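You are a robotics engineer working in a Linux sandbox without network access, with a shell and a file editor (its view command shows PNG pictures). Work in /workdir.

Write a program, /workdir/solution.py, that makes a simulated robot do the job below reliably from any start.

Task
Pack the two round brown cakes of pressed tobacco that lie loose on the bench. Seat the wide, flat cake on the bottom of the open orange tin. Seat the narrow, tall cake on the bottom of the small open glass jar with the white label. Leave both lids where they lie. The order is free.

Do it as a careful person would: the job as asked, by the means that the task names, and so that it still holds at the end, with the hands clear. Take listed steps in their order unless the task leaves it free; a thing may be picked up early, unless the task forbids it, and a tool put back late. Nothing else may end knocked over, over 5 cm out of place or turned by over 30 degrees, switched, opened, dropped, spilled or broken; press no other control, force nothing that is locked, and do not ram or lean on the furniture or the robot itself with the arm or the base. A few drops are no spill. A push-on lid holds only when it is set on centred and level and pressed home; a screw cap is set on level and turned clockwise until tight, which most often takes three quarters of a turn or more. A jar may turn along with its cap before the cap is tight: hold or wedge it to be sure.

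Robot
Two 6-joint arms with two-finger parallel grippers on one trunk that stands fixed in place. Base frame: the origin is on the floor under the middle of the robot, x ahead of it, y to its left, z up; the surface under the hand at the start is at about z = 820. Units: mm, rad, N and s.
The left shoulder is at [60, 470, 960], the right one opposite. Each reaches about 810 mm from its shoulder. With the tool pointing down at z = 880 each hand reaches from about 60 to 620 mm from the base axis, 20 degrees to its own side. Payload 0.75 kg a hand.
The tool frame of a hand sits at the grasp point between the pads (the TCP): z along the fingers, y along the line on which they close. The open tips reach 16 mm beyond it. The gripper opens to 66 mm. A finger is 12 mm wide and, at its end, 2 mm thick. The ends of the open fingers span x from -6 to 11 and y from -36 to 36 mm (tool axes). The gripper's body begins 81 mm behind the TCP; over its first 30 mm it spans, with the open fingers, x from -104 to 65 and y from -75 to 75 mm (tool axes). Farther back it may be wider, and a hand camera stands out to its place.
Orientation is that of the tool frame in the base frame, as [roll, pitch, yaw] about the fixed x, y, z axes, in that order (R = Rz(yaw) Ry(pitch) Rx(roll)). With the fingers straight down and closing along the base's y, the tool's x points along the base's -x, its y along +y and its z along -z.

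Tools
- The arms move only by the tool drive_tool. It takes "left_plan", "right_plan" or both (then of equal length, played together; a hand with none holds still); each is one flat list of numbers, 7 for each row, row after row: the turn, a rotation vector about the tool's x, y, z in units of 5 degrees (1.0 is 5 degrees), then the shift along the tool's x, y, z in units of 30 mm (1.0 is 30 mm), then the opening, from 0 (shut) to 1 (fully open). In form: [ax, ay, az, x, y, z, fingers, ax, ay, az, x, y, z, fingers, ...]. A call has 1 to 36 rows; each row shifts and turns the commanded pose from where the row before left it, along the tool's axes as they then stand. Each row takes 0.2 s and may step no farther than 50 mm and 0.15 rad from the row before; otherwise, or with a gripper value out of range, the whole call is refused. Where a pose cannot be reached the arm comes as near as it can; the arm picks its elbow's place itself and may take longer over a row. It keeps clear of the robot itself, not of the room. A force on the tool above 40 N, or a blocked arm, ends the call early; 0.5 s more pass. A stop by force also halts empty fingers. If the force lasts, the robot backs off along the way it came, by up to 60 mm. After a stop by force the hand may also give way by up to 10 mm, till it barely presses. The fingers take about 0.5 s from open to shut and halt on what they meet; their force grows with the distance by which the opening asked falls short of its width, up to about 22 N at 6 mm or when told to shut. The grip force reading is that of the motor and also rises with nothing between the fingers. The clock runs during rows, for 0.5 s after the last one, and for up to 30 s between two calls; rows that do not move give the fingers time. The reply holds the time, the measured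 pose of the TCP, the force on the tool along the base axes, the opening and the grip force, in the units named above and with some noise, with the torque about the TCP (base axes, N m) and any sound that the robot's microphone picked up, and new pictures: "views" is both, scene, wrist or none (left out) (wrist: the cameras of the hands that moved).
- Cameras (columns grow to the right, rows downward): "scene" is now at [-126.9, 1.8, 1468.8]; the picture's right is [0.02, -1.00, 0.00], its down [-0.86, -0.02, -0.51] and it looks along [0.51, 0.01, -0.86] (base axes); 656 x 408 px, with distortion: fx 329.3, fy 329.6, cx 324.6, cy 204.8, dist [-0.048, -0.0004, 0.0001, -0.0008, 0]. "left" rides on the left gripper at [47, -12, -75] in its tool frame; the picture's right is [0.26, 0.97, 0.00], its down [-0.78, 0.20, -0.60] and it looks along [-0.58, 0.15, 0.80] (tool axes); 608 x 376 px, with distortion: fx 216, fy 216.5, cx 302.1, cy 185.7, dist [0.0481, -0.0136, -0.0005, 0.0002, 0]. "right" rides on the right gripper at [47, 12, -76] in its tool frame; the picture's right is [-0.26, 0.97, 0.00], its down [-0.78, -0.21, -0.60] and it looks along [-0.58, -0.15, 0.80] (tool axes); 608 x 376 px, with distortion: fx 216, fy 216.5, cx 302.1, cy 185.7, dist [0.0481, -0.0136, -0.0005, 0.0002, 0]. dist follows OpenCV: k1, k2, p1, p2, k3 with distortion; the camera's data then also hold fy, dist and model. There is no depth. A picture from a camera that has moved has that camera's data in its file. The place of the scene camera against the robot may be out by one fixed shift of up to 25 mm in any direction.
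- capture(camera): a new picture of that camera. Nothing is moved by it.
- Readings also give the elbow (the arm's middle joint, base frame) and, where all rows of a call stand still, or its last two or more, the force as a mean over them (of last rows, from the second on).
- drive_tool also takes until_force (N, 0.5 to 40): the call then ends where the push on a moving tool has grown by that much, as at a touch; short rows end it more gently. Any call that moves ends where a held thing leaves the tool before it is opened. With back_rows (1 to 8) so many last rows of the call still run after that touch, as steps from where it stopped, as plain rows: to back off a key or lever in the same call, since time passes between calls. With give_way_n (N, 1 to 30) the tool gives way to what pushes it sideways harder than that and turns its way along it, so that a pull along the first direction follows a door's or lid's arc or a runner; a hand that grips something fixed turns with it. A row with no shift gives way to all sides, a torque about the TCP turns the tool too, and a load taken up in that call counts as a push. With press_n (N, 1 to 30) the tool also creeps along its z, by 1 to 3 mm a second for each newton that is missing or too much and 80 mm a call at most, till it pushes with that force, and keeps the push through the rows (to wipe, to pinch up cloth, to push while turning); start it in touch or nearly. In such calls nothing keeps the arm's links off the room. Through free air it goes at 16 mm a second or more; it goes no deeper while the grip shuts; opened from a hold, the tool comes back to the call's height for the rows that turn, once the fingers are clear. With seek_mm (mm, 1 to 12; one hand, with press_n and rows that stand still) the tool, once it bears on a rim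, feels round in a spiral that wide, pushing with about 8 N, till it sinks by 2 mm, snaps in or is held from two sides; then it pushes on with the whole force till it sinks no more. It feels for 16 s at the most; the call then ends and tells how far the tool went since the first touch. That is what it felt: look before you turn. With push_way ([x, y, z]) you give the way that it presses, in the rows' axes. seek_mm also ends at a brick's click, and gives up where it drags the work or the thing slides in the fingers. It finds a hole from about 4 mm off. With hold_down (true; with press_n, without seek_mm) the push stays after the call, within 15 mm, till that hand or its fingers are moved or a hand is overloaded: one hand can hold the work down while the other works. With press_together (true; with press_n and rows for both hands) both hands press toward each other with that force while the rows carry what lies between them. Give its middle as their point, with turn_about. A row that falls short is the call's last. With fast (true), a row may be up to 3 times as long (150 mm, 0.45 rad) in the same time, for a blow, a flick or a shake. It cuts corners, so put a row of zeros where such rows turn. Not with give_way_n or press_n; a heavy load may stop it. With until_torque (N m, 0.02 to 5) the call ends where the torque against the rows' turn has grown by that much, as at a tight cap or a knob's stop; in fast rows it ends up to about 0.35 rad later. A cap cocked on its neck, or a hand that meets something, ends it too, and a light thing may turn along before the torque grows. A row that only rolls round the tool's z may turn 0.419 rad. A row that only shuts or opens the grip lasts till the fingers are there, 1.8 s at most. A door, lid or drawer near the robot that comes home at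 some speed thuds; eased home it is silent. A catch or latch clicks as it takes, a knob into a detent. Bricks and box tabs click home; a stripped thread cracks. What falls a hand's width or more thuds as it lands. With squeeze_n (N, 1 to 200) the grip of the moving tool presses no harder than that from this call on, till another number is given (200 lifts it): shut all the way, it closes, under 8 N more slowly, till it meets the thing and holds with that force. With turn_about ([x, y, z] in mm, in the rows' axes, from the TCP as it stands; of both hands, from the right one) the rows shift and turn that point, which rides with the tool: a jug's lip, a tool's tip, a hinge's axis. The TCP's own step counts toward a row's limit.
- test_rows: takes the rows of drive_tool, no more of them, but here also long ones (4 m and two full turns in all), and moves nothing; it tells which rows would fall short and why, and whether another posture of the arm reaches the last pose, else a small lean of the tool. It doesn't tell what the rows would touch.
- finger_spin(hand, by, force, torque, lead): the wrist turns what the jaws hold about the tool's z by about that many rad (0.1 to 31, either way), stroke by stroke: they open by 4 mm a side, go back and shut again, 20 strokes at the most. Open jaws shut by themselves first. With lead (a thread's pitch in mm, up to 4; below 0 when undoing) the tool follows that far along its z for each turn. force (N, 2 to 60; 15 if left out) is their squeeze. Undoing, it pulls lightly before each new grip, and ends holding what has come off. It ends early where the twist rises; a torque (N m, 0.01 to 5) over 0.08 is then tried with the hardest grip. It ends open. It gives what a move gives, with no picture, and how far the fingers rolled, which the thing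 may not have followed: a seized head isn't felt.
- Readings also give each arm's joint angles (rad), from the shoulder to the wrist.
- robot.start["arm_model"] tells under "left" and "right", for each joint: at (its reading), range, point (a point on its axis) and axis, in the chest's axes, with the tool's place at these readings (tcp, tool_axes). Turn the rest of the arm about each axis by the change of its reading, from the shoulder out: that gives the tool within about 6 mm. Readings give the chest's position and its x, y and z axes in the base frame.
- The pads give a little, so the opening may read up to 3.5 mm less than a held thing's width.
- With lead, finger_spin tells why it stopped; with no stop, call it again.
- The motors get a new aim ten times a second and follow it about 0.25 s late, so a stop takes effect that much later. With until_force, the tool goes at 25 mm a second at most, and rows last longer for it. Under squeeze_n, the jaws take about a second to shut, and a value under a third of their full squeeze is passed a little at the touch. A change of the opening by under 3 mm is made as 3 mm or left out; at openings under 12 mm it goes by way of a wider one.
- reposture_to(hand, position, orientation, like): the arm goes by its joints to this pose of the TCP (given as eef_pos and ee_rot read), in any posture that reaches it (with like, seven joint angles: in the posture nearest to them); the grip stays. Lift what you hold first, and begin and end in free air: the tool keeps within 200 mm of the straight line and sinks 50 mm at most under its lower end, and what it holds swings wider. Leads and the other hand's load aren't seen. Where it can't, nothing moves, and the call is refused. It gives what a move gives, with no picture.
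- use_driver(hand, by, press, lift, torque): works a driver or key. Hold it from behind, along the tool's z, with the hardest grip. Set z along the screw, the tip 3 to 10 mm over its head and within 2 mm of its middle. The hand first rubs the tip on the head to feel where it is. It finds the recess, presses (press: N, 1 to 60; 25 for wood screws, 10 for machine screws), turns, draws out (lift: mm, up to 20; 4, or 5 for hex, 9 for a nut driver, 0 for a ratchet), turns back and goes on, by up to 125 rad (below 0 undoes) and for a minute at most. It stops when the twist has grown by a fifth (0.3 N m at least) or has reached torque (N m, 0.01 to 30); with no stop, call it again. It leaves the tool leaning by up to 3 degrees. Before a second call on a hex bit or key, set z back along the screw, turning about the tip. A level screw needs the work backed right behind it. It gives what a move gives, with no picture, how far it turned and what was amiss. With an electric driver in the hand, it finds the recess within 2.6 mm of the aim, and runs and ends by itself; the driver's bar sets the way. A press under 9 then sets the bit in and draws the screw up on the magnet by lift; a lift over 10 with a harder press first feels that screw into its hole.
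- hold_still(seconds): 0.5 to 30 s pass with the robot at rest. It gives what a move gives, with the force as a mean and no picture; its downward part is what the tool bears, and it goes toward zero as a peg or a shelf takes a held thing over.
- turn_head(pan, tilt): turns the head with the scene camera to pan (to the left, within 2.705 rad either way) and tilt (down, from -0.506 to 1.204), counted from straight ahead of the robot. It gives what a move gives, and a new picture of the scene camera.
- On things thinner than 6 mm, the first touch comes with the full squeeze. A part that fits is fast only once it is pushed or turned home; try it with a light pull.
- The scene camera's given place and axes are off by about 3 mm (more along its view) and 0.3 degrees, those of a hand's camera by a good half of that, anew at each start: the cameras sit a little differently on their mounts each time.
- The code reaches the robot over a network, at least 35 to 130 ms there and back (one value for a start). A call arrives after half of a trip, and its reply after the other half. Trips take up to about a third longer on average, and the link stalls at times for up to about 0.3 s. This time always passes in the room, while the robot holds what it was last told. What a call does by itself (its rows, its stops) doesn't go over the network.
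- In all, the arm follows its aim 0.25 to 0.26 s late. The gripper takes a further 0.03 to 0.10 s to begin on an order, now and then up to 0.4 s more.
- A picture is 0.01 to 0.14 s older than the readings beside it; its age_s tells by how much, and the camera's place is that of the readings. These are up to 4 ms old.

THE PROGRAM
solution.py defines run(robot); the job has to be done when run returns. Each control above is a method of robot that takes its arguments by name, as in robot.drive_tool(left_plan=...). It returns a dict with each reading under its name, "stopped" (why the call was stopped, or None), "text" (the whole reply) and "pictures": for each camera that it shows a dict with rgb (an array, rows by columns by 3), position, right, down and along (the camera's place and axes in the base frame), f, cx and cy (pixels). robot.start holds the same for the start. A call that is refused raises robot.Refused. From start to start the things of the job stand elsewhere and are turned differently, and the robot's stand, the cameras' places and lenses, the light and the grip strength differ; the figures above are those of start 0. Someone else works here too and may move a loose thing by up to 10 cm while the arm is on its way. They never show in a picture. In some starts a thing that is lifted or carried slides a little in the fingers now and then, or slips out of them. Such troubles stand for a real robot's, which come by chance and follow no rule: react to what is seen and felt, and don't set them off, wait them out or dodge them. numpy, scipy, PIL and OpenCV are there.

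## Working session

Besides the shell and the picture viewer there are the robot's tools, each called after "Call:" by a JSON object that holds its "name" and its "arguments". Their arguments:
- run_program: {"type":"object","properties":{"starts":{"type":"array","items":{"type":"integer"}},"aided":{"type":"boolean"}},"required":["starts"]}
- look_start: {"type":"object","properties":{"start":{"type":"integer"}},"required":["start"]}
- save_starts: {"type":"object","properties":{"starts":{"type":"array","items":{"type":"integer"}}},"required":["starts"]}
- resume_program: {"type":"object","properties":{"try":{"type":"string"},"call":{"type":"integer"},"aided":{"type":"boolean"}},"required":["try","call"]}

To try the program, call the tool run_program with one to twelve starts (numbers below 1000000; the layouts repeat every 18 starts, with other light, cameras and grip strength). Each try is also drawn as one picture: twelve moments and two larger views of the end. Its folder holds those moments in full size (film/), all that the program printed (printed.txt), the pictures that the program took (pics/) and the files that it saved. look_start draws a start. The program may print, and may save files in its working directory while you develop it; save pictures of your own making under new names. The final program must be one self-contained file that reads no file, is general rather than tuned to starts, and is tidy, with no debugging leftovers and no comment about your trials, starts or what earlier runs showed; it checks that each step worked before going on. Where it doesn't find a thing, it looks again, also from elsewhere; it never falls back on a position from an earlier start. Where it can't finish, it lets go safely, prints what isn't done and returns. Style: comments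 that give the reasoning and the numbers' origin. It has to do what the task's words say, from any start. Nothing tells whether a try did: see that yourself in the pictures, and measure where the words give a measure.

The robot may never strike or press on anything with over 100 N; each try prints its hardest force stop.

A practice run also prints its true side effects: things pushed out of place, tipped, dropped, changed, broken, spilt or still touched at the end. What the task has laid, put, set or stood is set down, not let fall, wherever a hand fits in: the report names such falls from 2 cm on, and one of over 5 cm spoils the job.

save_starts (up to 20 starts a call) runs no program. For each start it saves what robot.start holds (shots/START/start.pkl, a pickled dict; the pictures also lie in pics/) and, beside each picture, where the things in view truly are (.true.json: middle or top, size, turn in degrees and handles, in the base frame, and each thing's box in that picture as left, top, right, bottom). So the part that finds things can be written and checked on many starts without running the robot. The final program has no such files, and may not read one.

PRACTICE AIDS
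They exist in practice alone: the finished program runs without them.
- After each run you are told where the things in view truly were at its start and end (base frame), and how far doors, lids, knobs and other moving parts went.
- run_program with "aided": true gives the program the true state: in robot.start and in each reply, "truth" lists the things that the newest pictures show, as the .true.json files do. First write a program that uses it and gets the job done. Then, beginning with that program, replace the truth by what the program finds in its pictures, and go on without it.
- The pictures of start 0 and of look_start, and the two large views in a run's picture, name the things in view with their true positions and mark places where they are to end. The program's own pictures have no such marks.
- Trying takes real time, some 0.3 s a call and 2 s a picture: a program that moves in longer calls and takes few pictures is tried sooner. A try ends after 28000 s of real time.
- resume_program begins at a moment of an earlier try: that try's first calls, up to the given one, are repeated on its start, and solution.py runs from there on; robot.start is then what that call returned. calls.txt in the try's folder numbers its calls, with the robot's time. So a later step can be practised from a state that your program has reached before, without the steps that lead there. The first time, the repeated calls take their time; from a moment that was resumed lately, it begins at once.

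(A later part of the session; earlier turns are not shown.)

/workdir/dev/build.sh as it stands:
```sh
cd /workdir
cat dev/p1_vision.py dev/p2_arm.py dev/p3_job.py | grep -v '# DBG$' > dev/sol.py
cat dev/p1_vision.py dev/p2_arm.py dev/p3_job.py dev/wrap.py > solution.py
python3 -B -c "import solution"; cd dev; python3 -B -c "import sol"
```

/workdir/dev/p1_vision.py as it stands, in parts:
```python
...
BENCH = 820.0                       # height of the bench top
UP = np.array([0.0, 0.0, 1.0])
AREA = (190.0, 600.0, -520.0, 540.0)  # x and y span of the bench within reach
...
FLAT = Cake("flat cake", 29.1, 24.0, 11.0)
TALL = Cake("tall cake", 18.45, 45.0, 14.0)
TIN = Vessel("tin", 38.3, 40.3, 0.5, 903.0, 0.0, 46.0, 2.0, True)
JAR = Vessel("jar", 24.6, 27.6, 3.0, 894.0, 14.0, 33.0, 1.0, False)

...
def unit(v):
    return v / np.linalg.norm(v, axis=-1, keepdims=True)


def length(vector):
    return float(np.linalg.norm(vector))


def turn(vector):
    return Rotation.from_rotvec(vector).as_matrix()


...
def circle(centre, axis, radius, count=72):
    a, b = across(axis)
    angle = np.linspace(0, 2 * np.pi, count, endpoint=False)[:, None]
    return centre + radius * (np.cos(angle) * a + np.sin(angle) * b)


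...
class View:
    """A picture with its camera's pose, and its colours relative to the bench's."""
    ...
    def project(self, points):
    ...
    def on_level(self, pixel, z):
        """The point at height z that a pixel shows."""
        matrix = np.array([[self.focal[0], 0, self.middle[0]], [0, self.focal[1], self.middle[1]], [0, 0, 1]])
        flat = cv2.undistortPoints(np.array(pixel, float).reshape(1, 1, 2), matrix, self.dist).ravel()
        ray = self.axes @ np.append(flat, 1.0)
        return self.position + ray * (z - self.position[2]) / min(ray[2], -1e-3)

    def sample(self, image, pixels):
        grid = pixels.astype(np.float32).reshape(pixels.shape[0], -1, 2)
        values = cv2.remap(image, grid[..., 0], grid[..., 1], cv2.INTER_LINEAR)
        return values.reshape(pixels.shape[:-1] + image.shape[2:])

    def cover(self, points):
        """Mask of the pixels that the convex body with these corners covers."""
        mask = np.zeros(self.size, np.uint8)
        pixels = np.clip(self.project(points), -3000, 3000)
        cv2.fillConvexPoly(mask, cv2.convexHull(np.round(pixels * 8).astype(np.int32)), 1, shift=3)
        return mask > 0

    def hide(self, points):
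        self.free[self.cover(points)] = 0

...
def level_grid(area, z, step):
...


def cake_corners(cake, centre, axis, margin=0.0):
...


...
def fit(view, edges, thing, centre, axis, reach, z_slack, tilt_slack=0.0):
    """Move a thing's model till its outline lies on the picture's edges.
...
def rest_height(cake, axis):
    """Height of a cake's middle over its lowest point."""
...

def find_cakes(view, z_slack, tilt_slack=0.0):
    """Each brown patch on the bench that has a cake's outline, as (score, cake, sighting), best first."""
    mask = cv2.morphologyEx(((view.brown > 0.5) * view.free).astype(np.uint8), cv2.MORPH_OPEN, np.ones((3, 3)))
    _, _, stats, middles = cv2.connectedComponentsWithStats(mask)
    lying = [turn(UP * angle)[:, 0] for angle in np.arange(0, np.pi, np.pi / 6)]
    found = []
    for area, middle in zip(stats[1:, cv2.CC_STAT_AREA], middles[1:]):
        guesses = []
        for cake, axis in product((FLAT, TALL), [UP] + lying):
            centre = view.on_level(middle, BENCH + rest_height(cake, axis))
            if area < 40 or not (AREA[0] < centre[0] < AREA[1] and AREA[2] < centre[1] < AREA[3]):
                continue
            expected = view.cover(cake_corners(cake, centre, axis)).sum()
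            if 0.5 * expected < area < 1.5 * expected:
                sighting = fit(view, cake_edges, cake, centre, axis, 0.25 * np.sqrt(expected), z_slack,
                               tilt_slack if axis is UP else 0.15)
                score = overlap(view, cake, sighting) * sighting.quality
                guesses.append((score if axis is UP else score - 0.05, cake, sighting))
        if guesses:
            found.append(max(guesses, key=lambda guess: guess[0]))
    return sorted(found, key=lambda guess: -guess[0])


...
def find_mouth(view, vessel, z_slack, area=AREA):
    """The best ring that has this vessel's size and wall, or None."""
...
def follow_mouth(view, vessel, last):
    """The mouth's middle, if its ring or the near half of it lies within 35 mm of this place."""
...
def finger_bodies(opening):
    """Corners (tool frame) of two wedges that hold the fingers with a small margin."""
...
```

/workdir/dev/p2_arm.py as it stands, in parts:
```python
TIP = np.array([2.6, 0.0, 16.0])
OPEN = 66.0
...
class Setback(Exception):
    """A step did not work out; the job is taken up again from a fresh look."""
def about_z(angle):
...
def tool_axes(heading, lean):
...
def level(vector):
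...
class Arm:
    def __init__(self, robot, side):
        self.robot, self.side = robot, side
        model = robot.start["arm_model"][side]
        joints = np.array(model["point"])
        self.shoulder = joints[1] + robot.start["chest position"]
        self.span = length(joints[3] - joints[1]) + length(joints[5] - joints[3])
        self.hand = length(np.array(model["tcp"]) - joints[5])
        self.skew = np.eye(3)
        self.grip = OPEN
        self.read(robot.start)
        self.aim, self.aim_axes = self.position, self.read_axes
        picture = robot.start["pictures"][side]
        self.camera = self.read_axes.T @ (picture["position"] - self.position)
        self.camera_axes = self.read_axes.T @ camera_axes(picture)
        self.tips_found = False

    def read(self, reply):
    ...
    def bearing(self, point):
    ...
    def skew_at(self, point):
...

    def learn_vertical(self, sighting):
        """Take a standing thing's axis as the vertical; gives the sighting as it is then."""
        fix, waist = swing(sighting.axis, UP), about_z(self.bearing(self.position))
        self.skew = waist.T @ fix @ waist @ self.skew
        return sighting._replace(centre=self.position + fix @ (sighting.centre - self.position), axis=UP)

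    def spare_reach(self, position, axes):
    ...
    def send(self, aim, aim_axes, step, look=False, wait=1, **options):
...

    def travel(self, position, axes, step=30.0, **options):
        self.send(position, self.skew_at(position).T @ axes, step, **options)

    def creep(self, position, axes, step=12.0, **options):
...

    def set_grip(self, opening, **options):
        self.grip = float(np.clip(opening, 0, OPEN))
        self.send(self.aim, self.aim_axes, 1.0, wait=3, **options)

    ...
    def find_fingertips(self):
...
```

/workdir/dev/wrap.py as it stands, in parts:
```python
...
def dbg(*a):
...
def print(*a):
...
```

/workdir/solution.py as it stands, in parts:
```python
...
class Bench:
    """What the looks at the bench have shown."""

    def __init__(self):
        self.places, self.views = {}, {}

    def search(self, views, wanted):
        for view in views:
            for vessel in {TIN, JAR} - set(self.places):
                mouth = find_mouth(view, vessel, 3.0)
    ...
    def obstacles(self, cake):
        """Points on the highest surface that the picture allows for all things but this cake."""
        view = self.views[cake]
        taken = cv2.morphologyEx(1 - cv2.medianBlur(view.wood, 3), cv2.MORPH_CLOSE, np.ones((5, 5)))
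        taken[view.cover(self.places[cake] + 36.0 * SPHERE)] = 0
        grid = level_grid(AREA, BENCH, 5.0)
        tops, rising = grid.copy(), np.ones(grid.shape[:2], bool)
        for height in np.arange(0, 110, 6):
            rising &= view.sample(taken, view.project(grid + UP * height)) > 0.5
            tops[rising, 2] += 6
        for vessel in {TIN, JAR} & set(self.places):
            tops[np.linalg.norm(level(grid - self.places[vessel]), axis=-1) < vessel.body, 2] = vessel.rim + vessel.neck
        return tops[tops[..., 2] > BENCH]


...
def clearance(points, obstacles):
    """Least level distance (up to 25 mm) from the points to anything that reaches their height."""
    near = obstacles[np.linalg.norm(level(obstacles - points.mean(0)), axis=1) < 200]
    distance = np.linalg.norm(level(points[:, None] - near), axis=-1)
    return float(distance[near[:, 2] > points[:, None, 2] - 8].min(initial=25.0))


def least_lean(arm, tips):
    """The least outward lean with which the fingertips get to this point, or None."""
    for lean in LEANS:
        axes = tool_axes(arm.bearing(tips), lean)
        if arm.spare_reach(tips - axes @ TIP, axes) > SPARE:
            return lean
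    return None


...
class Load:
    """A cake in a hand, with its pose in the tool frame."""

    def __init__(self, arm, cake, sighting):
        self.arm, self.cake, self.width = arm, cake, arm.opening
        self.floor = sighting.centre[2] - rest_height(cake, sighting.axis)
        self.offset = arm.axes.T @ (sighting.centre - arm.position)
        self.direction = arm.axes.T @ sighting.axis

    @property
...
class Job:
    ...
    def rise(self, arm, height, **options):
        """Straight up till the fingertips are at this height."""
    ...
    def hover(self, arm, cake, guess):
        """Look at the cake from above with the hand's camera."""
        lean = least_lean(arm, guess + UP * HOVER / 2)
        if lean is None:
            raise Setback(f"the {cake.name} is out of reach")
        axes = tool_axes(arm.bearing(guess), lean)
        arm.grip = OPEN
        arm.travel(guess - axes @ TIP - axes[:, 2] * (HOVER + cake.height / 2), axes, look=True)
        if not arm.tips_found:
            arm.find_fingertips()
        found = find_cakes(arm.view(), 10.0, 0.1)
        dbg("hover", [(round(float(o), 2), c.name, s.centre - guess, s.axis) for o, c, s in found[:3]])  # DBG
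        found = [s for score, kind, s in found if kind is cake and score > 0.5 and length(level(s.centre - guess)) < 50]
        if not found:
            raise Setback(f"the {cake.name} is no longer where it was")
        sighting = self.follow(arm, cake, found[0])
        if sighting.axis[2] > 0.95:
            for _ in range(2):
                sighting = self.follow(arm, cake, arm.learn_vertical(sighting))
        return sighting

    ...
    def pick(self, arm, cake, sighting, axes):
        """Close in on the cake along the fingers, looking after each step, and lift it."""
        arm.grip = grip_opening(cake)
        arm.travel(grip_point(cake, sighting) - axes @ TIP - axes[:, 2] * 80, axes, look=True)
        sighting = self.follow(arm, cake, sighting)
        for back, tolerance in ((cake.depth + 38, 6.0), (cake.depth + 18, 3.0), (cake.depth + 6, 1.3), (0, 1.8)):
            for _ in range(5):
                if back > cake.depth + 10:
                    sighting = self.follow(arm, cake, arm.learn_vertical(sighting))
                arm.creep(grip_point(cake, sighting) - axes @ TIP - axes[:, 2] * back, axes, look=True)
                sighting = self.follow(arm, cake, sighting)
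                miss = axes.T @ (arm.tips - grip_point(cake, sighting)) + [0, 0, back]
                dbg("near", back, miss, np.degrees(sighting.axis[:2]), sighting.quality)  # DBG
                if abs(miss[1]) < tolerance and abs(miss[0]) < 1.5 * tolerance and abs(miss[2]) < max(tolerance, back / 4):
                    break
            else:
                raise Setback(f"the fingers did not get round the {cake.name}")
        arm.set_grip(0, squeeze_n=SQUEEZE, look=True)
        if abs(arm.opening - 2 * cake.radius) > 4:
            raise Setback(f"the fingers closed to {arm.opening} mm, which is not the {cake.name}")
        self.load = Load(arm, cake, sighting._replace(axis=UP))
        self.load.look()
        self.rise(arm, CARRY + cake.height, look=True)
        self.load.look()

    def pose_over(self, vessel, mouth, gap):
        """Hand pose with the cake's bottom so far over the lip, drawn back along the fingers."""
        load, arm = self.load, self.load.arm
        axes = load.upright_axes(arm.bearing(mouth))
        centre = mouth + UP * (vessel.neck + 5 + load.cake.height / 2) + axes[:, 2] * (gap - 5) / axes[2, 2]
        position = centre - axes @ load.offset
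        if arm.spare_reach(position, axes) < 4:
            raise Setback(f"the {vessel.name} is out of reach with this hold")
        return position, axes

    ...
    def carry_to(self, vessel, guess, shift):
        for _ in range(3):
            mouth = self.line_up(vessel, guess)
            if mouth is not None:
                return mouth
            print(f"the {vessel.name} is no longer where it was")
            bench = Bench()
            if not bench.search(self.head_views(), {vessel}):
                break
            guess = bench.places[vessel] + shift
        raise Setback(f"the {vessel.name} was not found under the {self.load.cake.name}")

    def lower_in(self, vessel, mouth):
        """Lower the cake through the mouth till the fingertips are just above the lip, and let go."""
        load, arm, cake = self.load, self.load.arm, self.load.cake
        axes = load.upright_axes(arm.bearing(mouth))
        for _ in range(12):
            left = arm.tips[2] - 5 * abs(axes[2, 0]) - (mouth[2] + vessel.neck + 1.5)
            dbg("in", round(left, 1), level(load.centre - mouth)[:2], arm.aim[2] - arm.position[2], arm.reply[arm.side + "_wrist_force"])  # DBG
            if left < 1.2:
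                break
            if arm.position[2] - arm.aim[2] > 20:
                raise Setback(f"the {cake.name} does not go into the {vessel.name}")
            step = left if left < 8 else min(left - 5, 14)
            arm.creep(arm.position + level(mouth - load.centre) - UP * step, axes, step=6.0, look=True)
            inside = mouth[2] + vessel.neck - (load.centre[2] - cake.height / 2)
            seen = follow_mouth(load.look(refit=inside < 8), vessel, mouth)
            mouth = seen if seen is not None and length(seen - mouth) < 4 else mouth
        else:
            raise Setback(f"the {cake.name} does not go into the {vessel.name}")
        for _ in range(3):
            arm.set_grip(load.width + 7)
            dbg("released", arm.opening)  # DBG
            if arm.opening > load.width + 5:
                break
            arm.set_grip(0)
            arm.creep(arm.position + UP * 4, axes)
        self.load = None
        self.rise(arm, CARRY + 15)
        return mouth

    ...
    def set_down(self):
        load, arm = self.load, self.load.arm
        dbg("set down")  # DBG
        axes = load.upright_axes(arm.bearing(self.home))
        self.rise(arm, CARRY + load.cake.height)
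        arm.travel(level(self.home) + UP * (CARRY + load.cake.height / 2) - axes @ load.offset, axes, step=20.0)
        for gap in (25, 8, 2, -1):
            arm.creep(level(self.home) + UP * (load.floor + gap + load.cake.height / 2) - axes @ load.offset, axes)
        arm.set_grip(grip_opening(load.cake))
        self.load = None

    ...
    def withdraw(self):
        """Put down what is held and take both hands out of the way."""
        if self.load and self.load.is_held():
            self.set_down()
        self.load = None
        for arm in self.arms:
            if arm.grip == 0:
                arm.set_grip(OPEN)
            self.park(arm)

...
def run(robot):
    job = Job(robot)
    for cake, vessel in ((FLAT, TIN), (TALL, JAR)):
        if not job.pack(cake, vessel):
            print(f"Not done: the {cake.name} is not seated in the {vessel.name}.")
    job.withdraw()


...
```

```bash
cd /workdir && python3 - <<'E'
s=open('dev/p1_vision.py').read()
s=s.replace("def find_cakes(view, z_slack, tilt_slack=0.0):","def find_cakes(view, z_slack, tilt_slack=0.0, floor=BENCH):")
s=s.replace("centre = view.on_level(middle, BENCH + rest_height(cake, axis))","centre = view.on_level(middle, floor + rest_height(cake, axis))")
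s=s.replace('46.0, 2.0, True)','46.0, 2.5, True)').replace('33.0, 1.0, False)','33.0, 1.3, False)')
open('dev/p1_vision.py','w').write(s)
s=open('dev/p2_arm.py').read()
s=s.replace('''    def travel(self, position, axes, step=30.0, **options):
''','''    def spin(self, position, axes):
        """The hand's turn about the vertical, counted from facing away from the shoulder."""
        return (np.arctan2(-axes[0, 1], axes[1, 1]) - self.bearing(position) + np.pi) % (2 * np.pi) - np.pi

    def travel(self, position, axes, step=30.0, **options):
        roll = self.spin(position, axes) - self.spin(self.aim, self.aim_axes)
        if abs(roll) > 2:
            half = about_z((roll + self.bearing(position) - self.bearing(self.aim)) / 2)
            self.send((self.aim + position) / 2, half @ self.aim_axes, step, wait=0)
''')
s=s.replace('''    def learn_vertical(self, sighting):''','''    def could_be_vertical(self, axis):
        return (self.skew_at(self.position).T @ axis)[2] > np.cos(np.radians(9))

    def learn_vertical(self, sighting):''')
s=s.replace('''    def set_grip(''','''    def rise(self, height, **options):
        """Straight up till the fingertips are at this height."""
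        if self.tips[2] < height:
            self.send(self.aim + UP * (height - self.tips[2]), self.aim_axes, 20.0, **options)

    def set_grip(''')
open('dev/p2_arm.py','w').write(s)
E
cat > dev/p3_job.py <<'E'


SQUEEZE = 6.0
CARRY = 935.0
HOVER = 120.0
SPARE = 20.0
LEAN_LIMITS = np.radians([-40, 55])
ATTEMPTS = 10
SPHERE = np.vstack([circle(np.zeros(3), axis, 1.0, 16) for axis in np.eye(3)])


class Survey:
    """What the looks at the bench have shown."""

    def __init__(self):
        self.places, self.views = {}, {}

    def search(self, views, wanted):
        for view in views:
            self.views.setdefault(None, view)
            for vessel in {TIN, JAR} - set(self.places):
                mouth = find_mouth(view, vessel, 3.0)
                if mouth:
                    self.places[vessel] = mouth.centre
            for score, cake, sighting in find_cakes(view, 3.0):
                if score > 0.5 and cake not in self.places and not self.in_vessel(sighting.centre):
                    self.places[cake], self.views[cake] = sighting.centre, view
            dbg("survey", {k.name: v.round().tolist() for k, v in self.places.items()})  # DBG
            if wanted <= set(self.places):
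                return True
        return False

    def in_vessel(self, point):
        return any(length(level(point - self.places[v])) < v.body for v in (TIN, JAR) if v in self.places)

    def obstacles(self, cake=None):
        """Points on the highest surface that the picture allows for all things but this cake."""
        view = self.views.get(cake, self.views[None])
        taken = cv2.morphologyEx(1 - cv2.medianBlur(view.wood, 3), cv2.MORPH_CLOSE, np.ones((5, 5)))
        if cake in self.places:
            taken[view.cover(self.places[cake] + 36.0 * SPHERE)] = 0
        grid = level_grid(AREA, BENCH, 5.0)
        tops, rising = grid.copy(), np.ones(grid.shape[:2], bool)
        for height in np.arange(0, 110, 6):
            rising &= view.sample(1 - taken, view.project(grid + UP * height)) < 0.5
            tops[rising, 2] += 6
        for vessel in {TIN, JAR} & set(self.places):
            under = np.linalg.norm(level(grid - self.places[vessel]), axis=-1) < vessel.body
            tops[under, 2] = vessel.rim + vessel.neck
        return tops[tops[..., 2] > BENCH]


def hand_points(arm, opening):
    """Points on the outside of fingers, body and camera, in the tool frame."""
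    fingers = [low + share * (high - low) for body in finger_bodies(opening)
               for low, high in zip(body[:4], body[4:]) for share in np.linspace(0, 1.4, 8)]
    body = [level_grid((-104, 66, -75, 76), z, 21.0).reshape(-1, 3) for z in (-81.0, -120.0, -160.0)]
    return np.vstack([fingers, *body, arm.camera + 22.0 * SPHERE])


def clearance(points, obstacles):
    """Least level distance (up to 25 mm) from the points to anything that reaches their height."""
    points = points[points[:, 2] < obstacles[:, 2].max(initial=0) + 8]
    if len(points) == 0:
        return 25.0
    low, high = points.min(0) - 25, points.max(0) + 25
    near = obstacles[((obstacles > low) & (obstacles < high))[:, :2].all(1)]
    distance = np.linalg.norm(points[:, None, :2] - near[:, :2], axis=-1)
    return float(distance[near[:, 2] > points[:, None, 2] - 8].min(initial=25.0))


def least_lean(arm, tips):
    """The least outward lean with which the fingertips get to this point, or None."""
    for lean in np.radians(np.arange(0, 37, 3)):
        axes = tool_axes(arm.bearing(tips), lean)
        if arm.spare_reach(tips - axes @ TIP, axes) > SPARE:
            return lean
    return None


def grip_opening(cake):
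    return min(2 * cake.radius + 16, OPEN)


def grip_point(cake, sighting):
    axis = sighting.axis
    return sighting.centre + axis * axis[2] * (cake.height / 2 - cake.depth) - UP * 6 * (1 - axis[2] ** 2)


def next_gap(gap, lined_up):
    """Next height over a narrow place, or None when it is time to go in."""
    if gap > 22:
        return max(gap - 25, 15)
    if lined_up:
        return 4 if gap > 8 else None
    return gap - 3 if gap > 5.5 else 35


def upright_lean(direction):
    """The tool's lean at which an axis, given in the tool frame, is vertical."""
    return (np.arctan2(-direction[0], -direction[2]) + np.pi / 2) % np.pi - np.pi / 2


class Load:
    """A cake in a hand, with its pose in the tool frame."""

    def __init__(self, arm, cake, sighting):
        self.arm, self.cake, self.width = arm, cake, arm.opening
        self.offset = arm.axes.T @ (sighting.centre - arm.position)
        self.direction = arm.axes.T @ sighting.axis

    @property
    def centre(self):
        return self.arm.position + self.arm.axes @ self.offset

    @property
    def axis(self):
        return self.arm.axes @ self.direction

    def is_held(self):
        return abs(self.arm.opening - self.width) < 5

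    def find(self, view):
        """The cake between the fingers; it may have slid along them or swung about the pads."""
        if not self.is_held():
            raise Setback(f"the {self.cake.name} has left the fingers")
        arm, best = self.arm, None
        for slide, tilt in product((0, 5, -5, 10, -10), (0, 0.25, -0.25)):
            twist = turn(arm.axes[:, 1] * tilt)
            guess = arm.tips + twist @ (self.centre - arm.tips) - UP * slide
            sighting = fit(view, cake_edges, self.cake, guess, twist @ self.axis, 8.0, 20.0, 0.15)
            if best is None or sighting.quality > best.quality + 0.1:
                best = sighting
            if best.quality > 0.75:
                break
        dbg("held", arm.axes.T @ (best.centre - arm.position), np.degrees(best.axis[:2]), best.quality, arm.opening)  # DBG
        return best

    def look(self):
        """Take up the cake's pose anew; gives the hand's view with the cake blanked out."""
        arm, view = self.arm, self.arm.view()
        sighting = self.find(view)
        if sighting.quality < 0.55:
            raise Setback(f"the {self.cake.name} is not seen clearly between the fingers")
        self.offset = arm.axes.T @ (sighting.centre - arm.position)
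        if length(sighting.axis - self.axis) > np.radians(4):
            self.direction = arm.axes.T @ sighting.axis
        view.hide(cake_corners(self.cake, self.centre, self.axis, 1.0))
        return view

    def axes_for(self, heading):
        return tool_axes(heading, np.clip(upright_lean(self.direction), *LEAN_LIMITS))


class Job:
    def __init__(self, robot):
        self.robot = robot
        self.arms = [Arm(robot, side) for side in ("left", "right")]
        self.load = None
        self.shift = np.zeros(3)
        self.brought = set()

    def park(self, arm):
        spot = np.array([300.0, np.sign(arm.shoulder[1]) * 300, 1100.0])
        if length(arm.aim - spot) > 1:
            arm.rise(CARRY + 30)
            arm.grip = OPEN
            arm.travel(spot, tool_axes(arm.bearing(spot), 0.0))

    def head_views(self):
        for pan, tilt in ((0.0, 0.9), (0.4, 1.0), (-0.4, 1.0)):
            yield View(self.robot.turn_head(pan=pan, tilt=tilt)["pictures"]["scene"])

    def hand_views(self):
        for arm in self.arms:
            for x, y in ((230, 330), (400, 330), (420, 130), (260, 30)):
                spot = np.array([x, np.sign(arm.shoulder[1]) * y, 1030.0])
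                arm.travel(spot, tool_axes(arm.bearing(spot), np.radians(-5)), look=True)
                yield arm.view()
            self.park(arm)

    def take_arm(self, *points):
        """The arm that has the shortest way to the farthest of the points; the other one makes room."""
        arm, other = sorted(self.arms, key=lambda a: max(length(level(p - a.shoulder)) for p in points))
        self.park(other)
        return arm

    def hover(self, arm, cake, guess):
        """Look at the cake from above with the hand's camera."""
        lean = least_lean(arm, guess + UP * HOVER / 2)
        if lean is None:
            raise Setback(f"the {cake.name} is out of reach")
        axes = tool_axes(arm.bearing(guess), lean)
        arm.grip = OPEN
        arm.travel(guess - axes @ TIP - axes[:, 2] * (HOVER + cake.height / 2), axes, look=True)
        if not arm.tips_found:
            arm.find_fingertips()
        found = find_cakes(arm.view(), 10.0, 0.1, guess[2] - cake.height / 2)
        dbg("hover", [(round(float(o), 2), c.name, s.centre - guess, s.axis) for o, c, s in found[:3]])  # DBG
        for score, kind, sighting in found:
            if kind is cake and score > 0.45 and length(level(sighting.centre - guess)) < 50:
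                return self.follow(arm, cake, sighting)
        raise Setback(f"the {cake.name} is no longer where it was")

    def follow(self, arm, cake, last):
        sighting = fit(arm.view(), cake_edges, cake, last.centre, last.axis, 10.0, 20.0, 0.1)
        if sighting.quality < 0.6:
            dbg("lost", sighting)  # DBG
            raise Setback(f"the {cake.name} is no longer where it was")
        return sighting

    def best_grasp(self, arm, cake, sighting, obstacles, options):
        """Of (cost, tool axes) options, the one within reach that keeps clearest of other things."""
        tips, points = grip_point(cake, sighting), hand_points(arm, grip_opening(cake))
        rated = []
        for cost, axes in options:
            position, spin = tips - axes @ TIP, abs(arm.spin(tips, axes))
            if spin < 2.7 and all(arm.spare_reach(position - axes[:, 2] * back, axes) > SPARE for back in (0, 80)):
                rated.append((clearance(position + points @ axes.T, obstacles) - cost - 4 * spin, axes))
        if not rated:
            raise Setback(f"the {cake.name} is out of reach")
        score, axes = max(rated, key=lambda option: option[0])
        dbg("grasp", round(score), "lean", np.degrees(upright_lean(axes[2])), "spin", np.degrees(arm.spin(tips, axes)))  # DBG
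        return axes

    def pick(self, arm, cake, sighting, axes, standing):
        """Close in on the cake along the fingers, looking after each step, and lift it."""
        def pose(back):
            return grip_point(cake, sighting) - axes @ TIP - axes[:, 2] * back, axes

        arm.grip = grip_opening(cake)
        arm.travel(*pose(80), look=True)
        tolerance = (arm.grip / 2 - cake.radius) / 2.5
        for _ in range(25):
            sighting = self.follow(arm, cake, sighting)
            if standing and arm.tips[2] > sighting.centre[2] + cake.height / 2 + 22:
                sighting = self.follow(arm, cake, arm.learn_vertical(sighting))
            miss = axes.T @ (arm.tips - grip_point(cake, sighting))
            dbg("near", miss, np.degrees(sighting.axis[:2]), sighting.quality)  # DBG
            if miss[2] > -2 and abs(miss[0]) < 4:
                break
            gap = -miss[2] - cake.depth
            gap = next_gap(gap, abs(miss[1]) < tolerance and abs(miss[0]) < 2.5) if gap > -2 else None
            arm.creep(*pose(0 if gap is None else gap + cake.depth), look=True)
            if arm.position[2] - arm.aim[2] > 22:
                raise Setback(f"something is in the fingers' way to the {cake.name}")
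        else:
            raise Setback(f"the fingers did not get round the {cake.name}")
        arm.set_grip(0, squeeze_n=SQUEEZE, look=True)
        if abs(arm.opening - 2 * cake.radius) > 4:
            raise Setback(f"the fingers closed to {arm.opening} mm, which is not the {cake.name}")
        self.load = Load(arm, cake, sighting._replace(axis=UP) if standing else sighting)
        self.load.look()
        arm.rise(CARRY + cake.height, look=True)
        self.load.look()

    def pose_over(self, vessel, mouth, gap):
        """Hand pose with the cake's bottom so far over the lip; higher up it is drawn back along the fingers."""
        load, arm = self.load, self.load.arm
        axes = load.axes_for(arm.bearing(mouth))
        centre = mouth + UP * (vessel.neck + gap + load.cake.height / 2) - level(axes[:, 2]) * max(gap - 15, 0)
        position = centre - axes @ load.offset
        if arm.spare_reach(position, axes) < 4:
            raise Setback(f"the {vessel.name} is out of reach with this hold")
        return position, axes

    def lower_in(self, vessel, mouth):
        """Line the cake up and lower it till the fingertips are just over the lip; None if the mouth is gone."""
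        load, arm, cake = self.load, self.load.arm, self.load.cake
        arm.rise(CARRY + cake.height - cake.depth - 10)
        arm.travel(*self.pose_over(vessel, mouth, CARRY - mouth[2] - vessel.neck), step=20.0, look=True)
        inside = False
        for _ in range(40):
            if inside:
                view = arm.view()
                seen = load.find(view)
                caught = seen.quality > 0.6 and (seen.centre[2] - load.centre[2] > 3.5
                                                 or length(seen.axis - load.axis) > np.radians(8))
                view.hide(cake_corners(cake, load.centre, load.axis, 1.0))
                ring = follow_mouth(view, vessel, mouth)
                mouth = ring if ring is not None and length(ring - mouth) < 4 else mouth
            else:
                caught, mouth = False, follow_mouth(load.look(), vessel, mouth)
                if mouth is None:
                    return None
            gap = load.centre[2] - cake.height / 2 - mouth[2] - vessel.neck
            miss = length(level(load.centre - mouth))
            left = arm.tips[2] - 5 * abs(arm.axes[2, 0]) - (mouth[2] + vessel.neck + 1.5)
            dbg("over", "in" if inside else "", gap, left, (load.centre - mouth)[:2], arm.aim[2] - arm.position[2], caught)  # DBG
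            if caught or arm.position[2] - arm.aim[2] > 22 or (inside and gap > -3 and miss > 2 * vessel.play):
                dbg("BACK OUT")  # DBG
                goal, inside = 35, False
            elif inside and left < 1.2:
                return mouth
            elif inside:
                goal = gap - (left if left < 8 else min(left - 5, 14))
            else:
                goal = next_gap(gap, miss < vessel.play)
                if goal is None:
                    goal, inside = -5, True
            if goal > gap:
                arm.rise(arm.tips[2] + goal - gap + 5, look=True)
            else:
                arm.creep(*self.pose_over(vessel, mouth, goal), step=8.0, look=True)
        raise Setback(f"the {cake.name} does not go into the {vessel.name}")

    def let_go(self):
        load, arm = self.load, self.load.arm
        for _ in range(3):
            arm.set_grip(load.width + 7)
            dbg("released", arm.opening)  # DBG
            if arm.opening > load.width + 5:
                break
            arm.set_grip(0)
            arm.rise(arm.tips[2] + 10)
        self.load = None
        arm.rise(CARRY + 15)

    def put_in(self, vessel, guess):
        """Carry the held cake to the vessel and leave it in there; gives the mouth's place."""
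        self.brought.add(self.load.cake)
        for _ in range(3):
            mouth = self.lower_in(vessel, guess)
            if mouth is not None:
                self.let_go()
                return mouth
            print(f"the {vessel.name} is no longer where it was")
            survey = Survey()
            if not survey.search(self.head_views(), {vessel}):
                break
            guess = survey.places[vessel] + self.shift
        raise Setback(f"the {vessel.name} was not found under the {self.load.cake.name}")

    def look_into(self, arm, cake, vessel, mouth):
        """Look down into the vessel: whether the cake is seated, and its place if it is in or on the mouth."""
        ray = arm.camera + 160 * unit(np.array([-0.25, 0, 1]))
        for spin in np.radians([0, 60, 110, 160]):
            axes = tool_axes(arm.bearing(mouth) + spin * np.sign(arm.shoulder[1]), np.radians(-10))
            position = mouth + UP * vessel.neck - axes @ ray
            if arm.spare_reach(position, axes) > SPARE:
                break
        arm.grip = OPEN
        arm.travel(position, axes, look=True)
        view = arm.view()
        ring = follow_mouth(view, vessel, mouth)
        seat = (mouth if ring is None else ring) - UP * (vessel.rim - BENCH - 4 - cake.height / 2)
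        for floor in (BENCH + 4, vessel.rim - 10):
            found = find_cakes(view, 20.0, 0.1, floor)
            dbg("peer", np.degrees(spin), [(round(float(o), 2), c.name, s.centre - seat, s.axis) for o, c, s in found[:2]])  # DBG
            for score, kind, sighting in found:
                off = sighting.centre - seat
                if kind is cake and score > 0.3 and length(level(off)) < vessel.body - 5:
                    return abs(off[2]) < 15 and abs(sighting.axis[2]) > 0.9, sighting.centre
        return False, None

    def set_down(self, wish):
        """Stand the held cake on a bare part of the bench, as near to the wished place as there is room."""
        load, arm, cake = self.load, self.load.arm, self.load.cake
        arm.rise(CARRY + cake.height)
        survey = Survey()
        survey.search(self.head_views(), set())
        obstacles = survey.obstacles() + self.shift
        points = np.vstack([hand_points(arm, grip_opening(cake)),
                            cake_corners(cake, load.offset, load.direction, 15.0)])
        spins = np.radians([0, 45, -45, 90, -90] if upright_lean(load.direction) < 0.5 else [60, -60, 90, -90])
        spots = level_grid((260, 480, -400, 420), BENCH, 20.0).reshape(-1, 3)
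        best = (-1.0, None, None)
        for spot, spin in product(spots[np.argsort(np.linalg.norm(level(spots - wish), axis=1))], spins):
            axes = load.axes_for(arm.bearing(spot) + spin)
            position = spot + UP * rest_height(cake, axes @ load.direction) - axes @ load.offset
            if arm.spare_reach(position + UP * (CARRY - BENCH), axes) > SPARE:
                best = max(best, (clearance(position + points @ axes.T, obstacles), position, axes), key=lambda b: b[0])
                if best[0] > 20:
                    break
        room, position, axes = best
        dbg("set down", room, position, np.degrees(upright_lean(axes[2])), np.degrees(arm.spin(position, axes)))  # DBG
        arm.travel(position + UP * (CARRY - BENCH + 20), axes, step=20.0)
        arm.travel(position + UP * 35, axes, step=20.0)
        for gap in (15, 4, -2):
            arm.creep(position + UP * gap, axes, step=6.0, look=True)
        arm.set_grip(grip_opening(cake), look=True)
        self.load = None
        arm.travel(arm.aim - axes[:, 2] * 40 + UP * 15, axes, step=15.0, look=True)

    def move_aside(self, arm, cake, sighting, obstacles, wish):
        """Take a cake in whatever pose it is and stand it upright on the bench."""
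        if abs(sighting.axis[2]) > 0.94:
            headings = arm.bearing(sighting.centre) + np.radians(np.arange(-90, 91, 15))
        else:
            headings = np.arctan2(sighting.axis[1], sighting.axis[0]) + np.array([0, np.pi])
        options = []
        for heading, lean in product(headings, np.radians(np.arange(-40, 41, 10))):
            axes = tool_axes(heading, lean)
            needed = upright_lean(axes.T @ sighting.axis)
            options.append((40 * abs(needed - np.clip(needed, *LEAN_LIMITS)) + 10 * abs(lean), axes))
        self.pick(arm, cake, sighting, self.best_grasp(arm, cake, sighting, obstacles, options), standing=False)
        self.set_down(wish)

    def attempt(self, cake, vessel):
        """One go at packing a cake; True once it is seen seated."""
        survey = Survey()
        if not survey.search(self.head_views(), {vessel}) and not survey.search(self.hand_views(), {vessel}):
            raise Setback(f"the {vessel.name} is not to be seen")
        guess = None
        if cake in self.brought:
            mouth = survey.places[vessel] + self.shift
            seated, guess = self.look_into(self.take_arm(mouth), cake, vessel, mouth)
            if seated:
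                return True
            if guess is None:
                self.brought.remove(cake)
            elif guess[2] + cake.height / 2 < vessel.rim + vessel.neck + cake.depth:
                raise Setback(f"the {cake.name} is askew in the {vessel.name}, too deep for the fingers")
        if guess is None:
            if cake not in survey.places:
                self.withdraw()
                if not survey.search(self.head_views(), {cake}) and not survey.search(self.hand_views(), {cake}):
                    raise Setback(f"the {cake.name} is not to be seen")
            guess = survey.places[cake] + self.shift
        arm = self.take_arm(guess, survey.places[vessel])
        if least_lean(arm, guess + UP * HOVER / 2) is None:
            arm = self.take_arm(guess)
        sighting = self.hover(arm, cake, guess)
        standing = arm.could_be_vertical(sighting.axis) and sighting.centre[2] < BENCH + cake.height / 2 + 12
        if standing:
            for _ in range(2):
                sighting = self.follow(arm, cake, arm.learn_vertical(sighting))
            self.shift = self.shift + level(sighting.centre - guess)
        mouth = survey.places[vessel] + self.shift
        obstacles = survey.obstacles(cake) + self.shift
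        lean = least_lean(arm, mouth + UP * (vessel.neck + cake.height + 5))
        if not standing or lean is None:
            self.move_aside(arm, cake, sighting, obstacles, mouth if lean is None else sighting.centre)
            return False
        options = [(50 * more, tool_axes(arm.bearing(sighting.centre) + spin, lean + more))
                   for spin, more in product(np.radians(np.arange(-90, 91, 15)), (0, 0.1, 0.2, 0.4))]
        self.pick(arm, cake, sighting, self.best_grasp(arm, cake, sighting, obstacles, options), standing=True)
        return self.look_into(arm, cake, vessel, self.put_in(vessel, mouth))[0]

    def withdraw(self):
        """Put down what is held and take both hands out of the way."""
        if self.load and self.load.is_held():
            self.set_down(self.load.centre)
        self.load = None
        for arm in self.arms:
            if arm.grip == 0:
                arm.set_grip(arm.opening + 7)
            self.park(arm)

    def pack(self, cake, vessel):
        for _ in range(ATTEMPTS):
            try:
                self.withdraw()
                if self.attempt(cake, vessel):
                    return True
            except (Setback, self.robot.Refused) as setback:
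                print(setback)
        return False


def run(robot):
    job = Job(robot)
    for cake, vessel in ((FLAT, TIN), (TALL, JAR)):
        if not job.pack(cake, vessel):
            print(f"Not done: the {cake.name} is not seated in the {vessel.name}.")
    job.withdraw()
E
sh dev/build.sh
```

```text
(no output)
```

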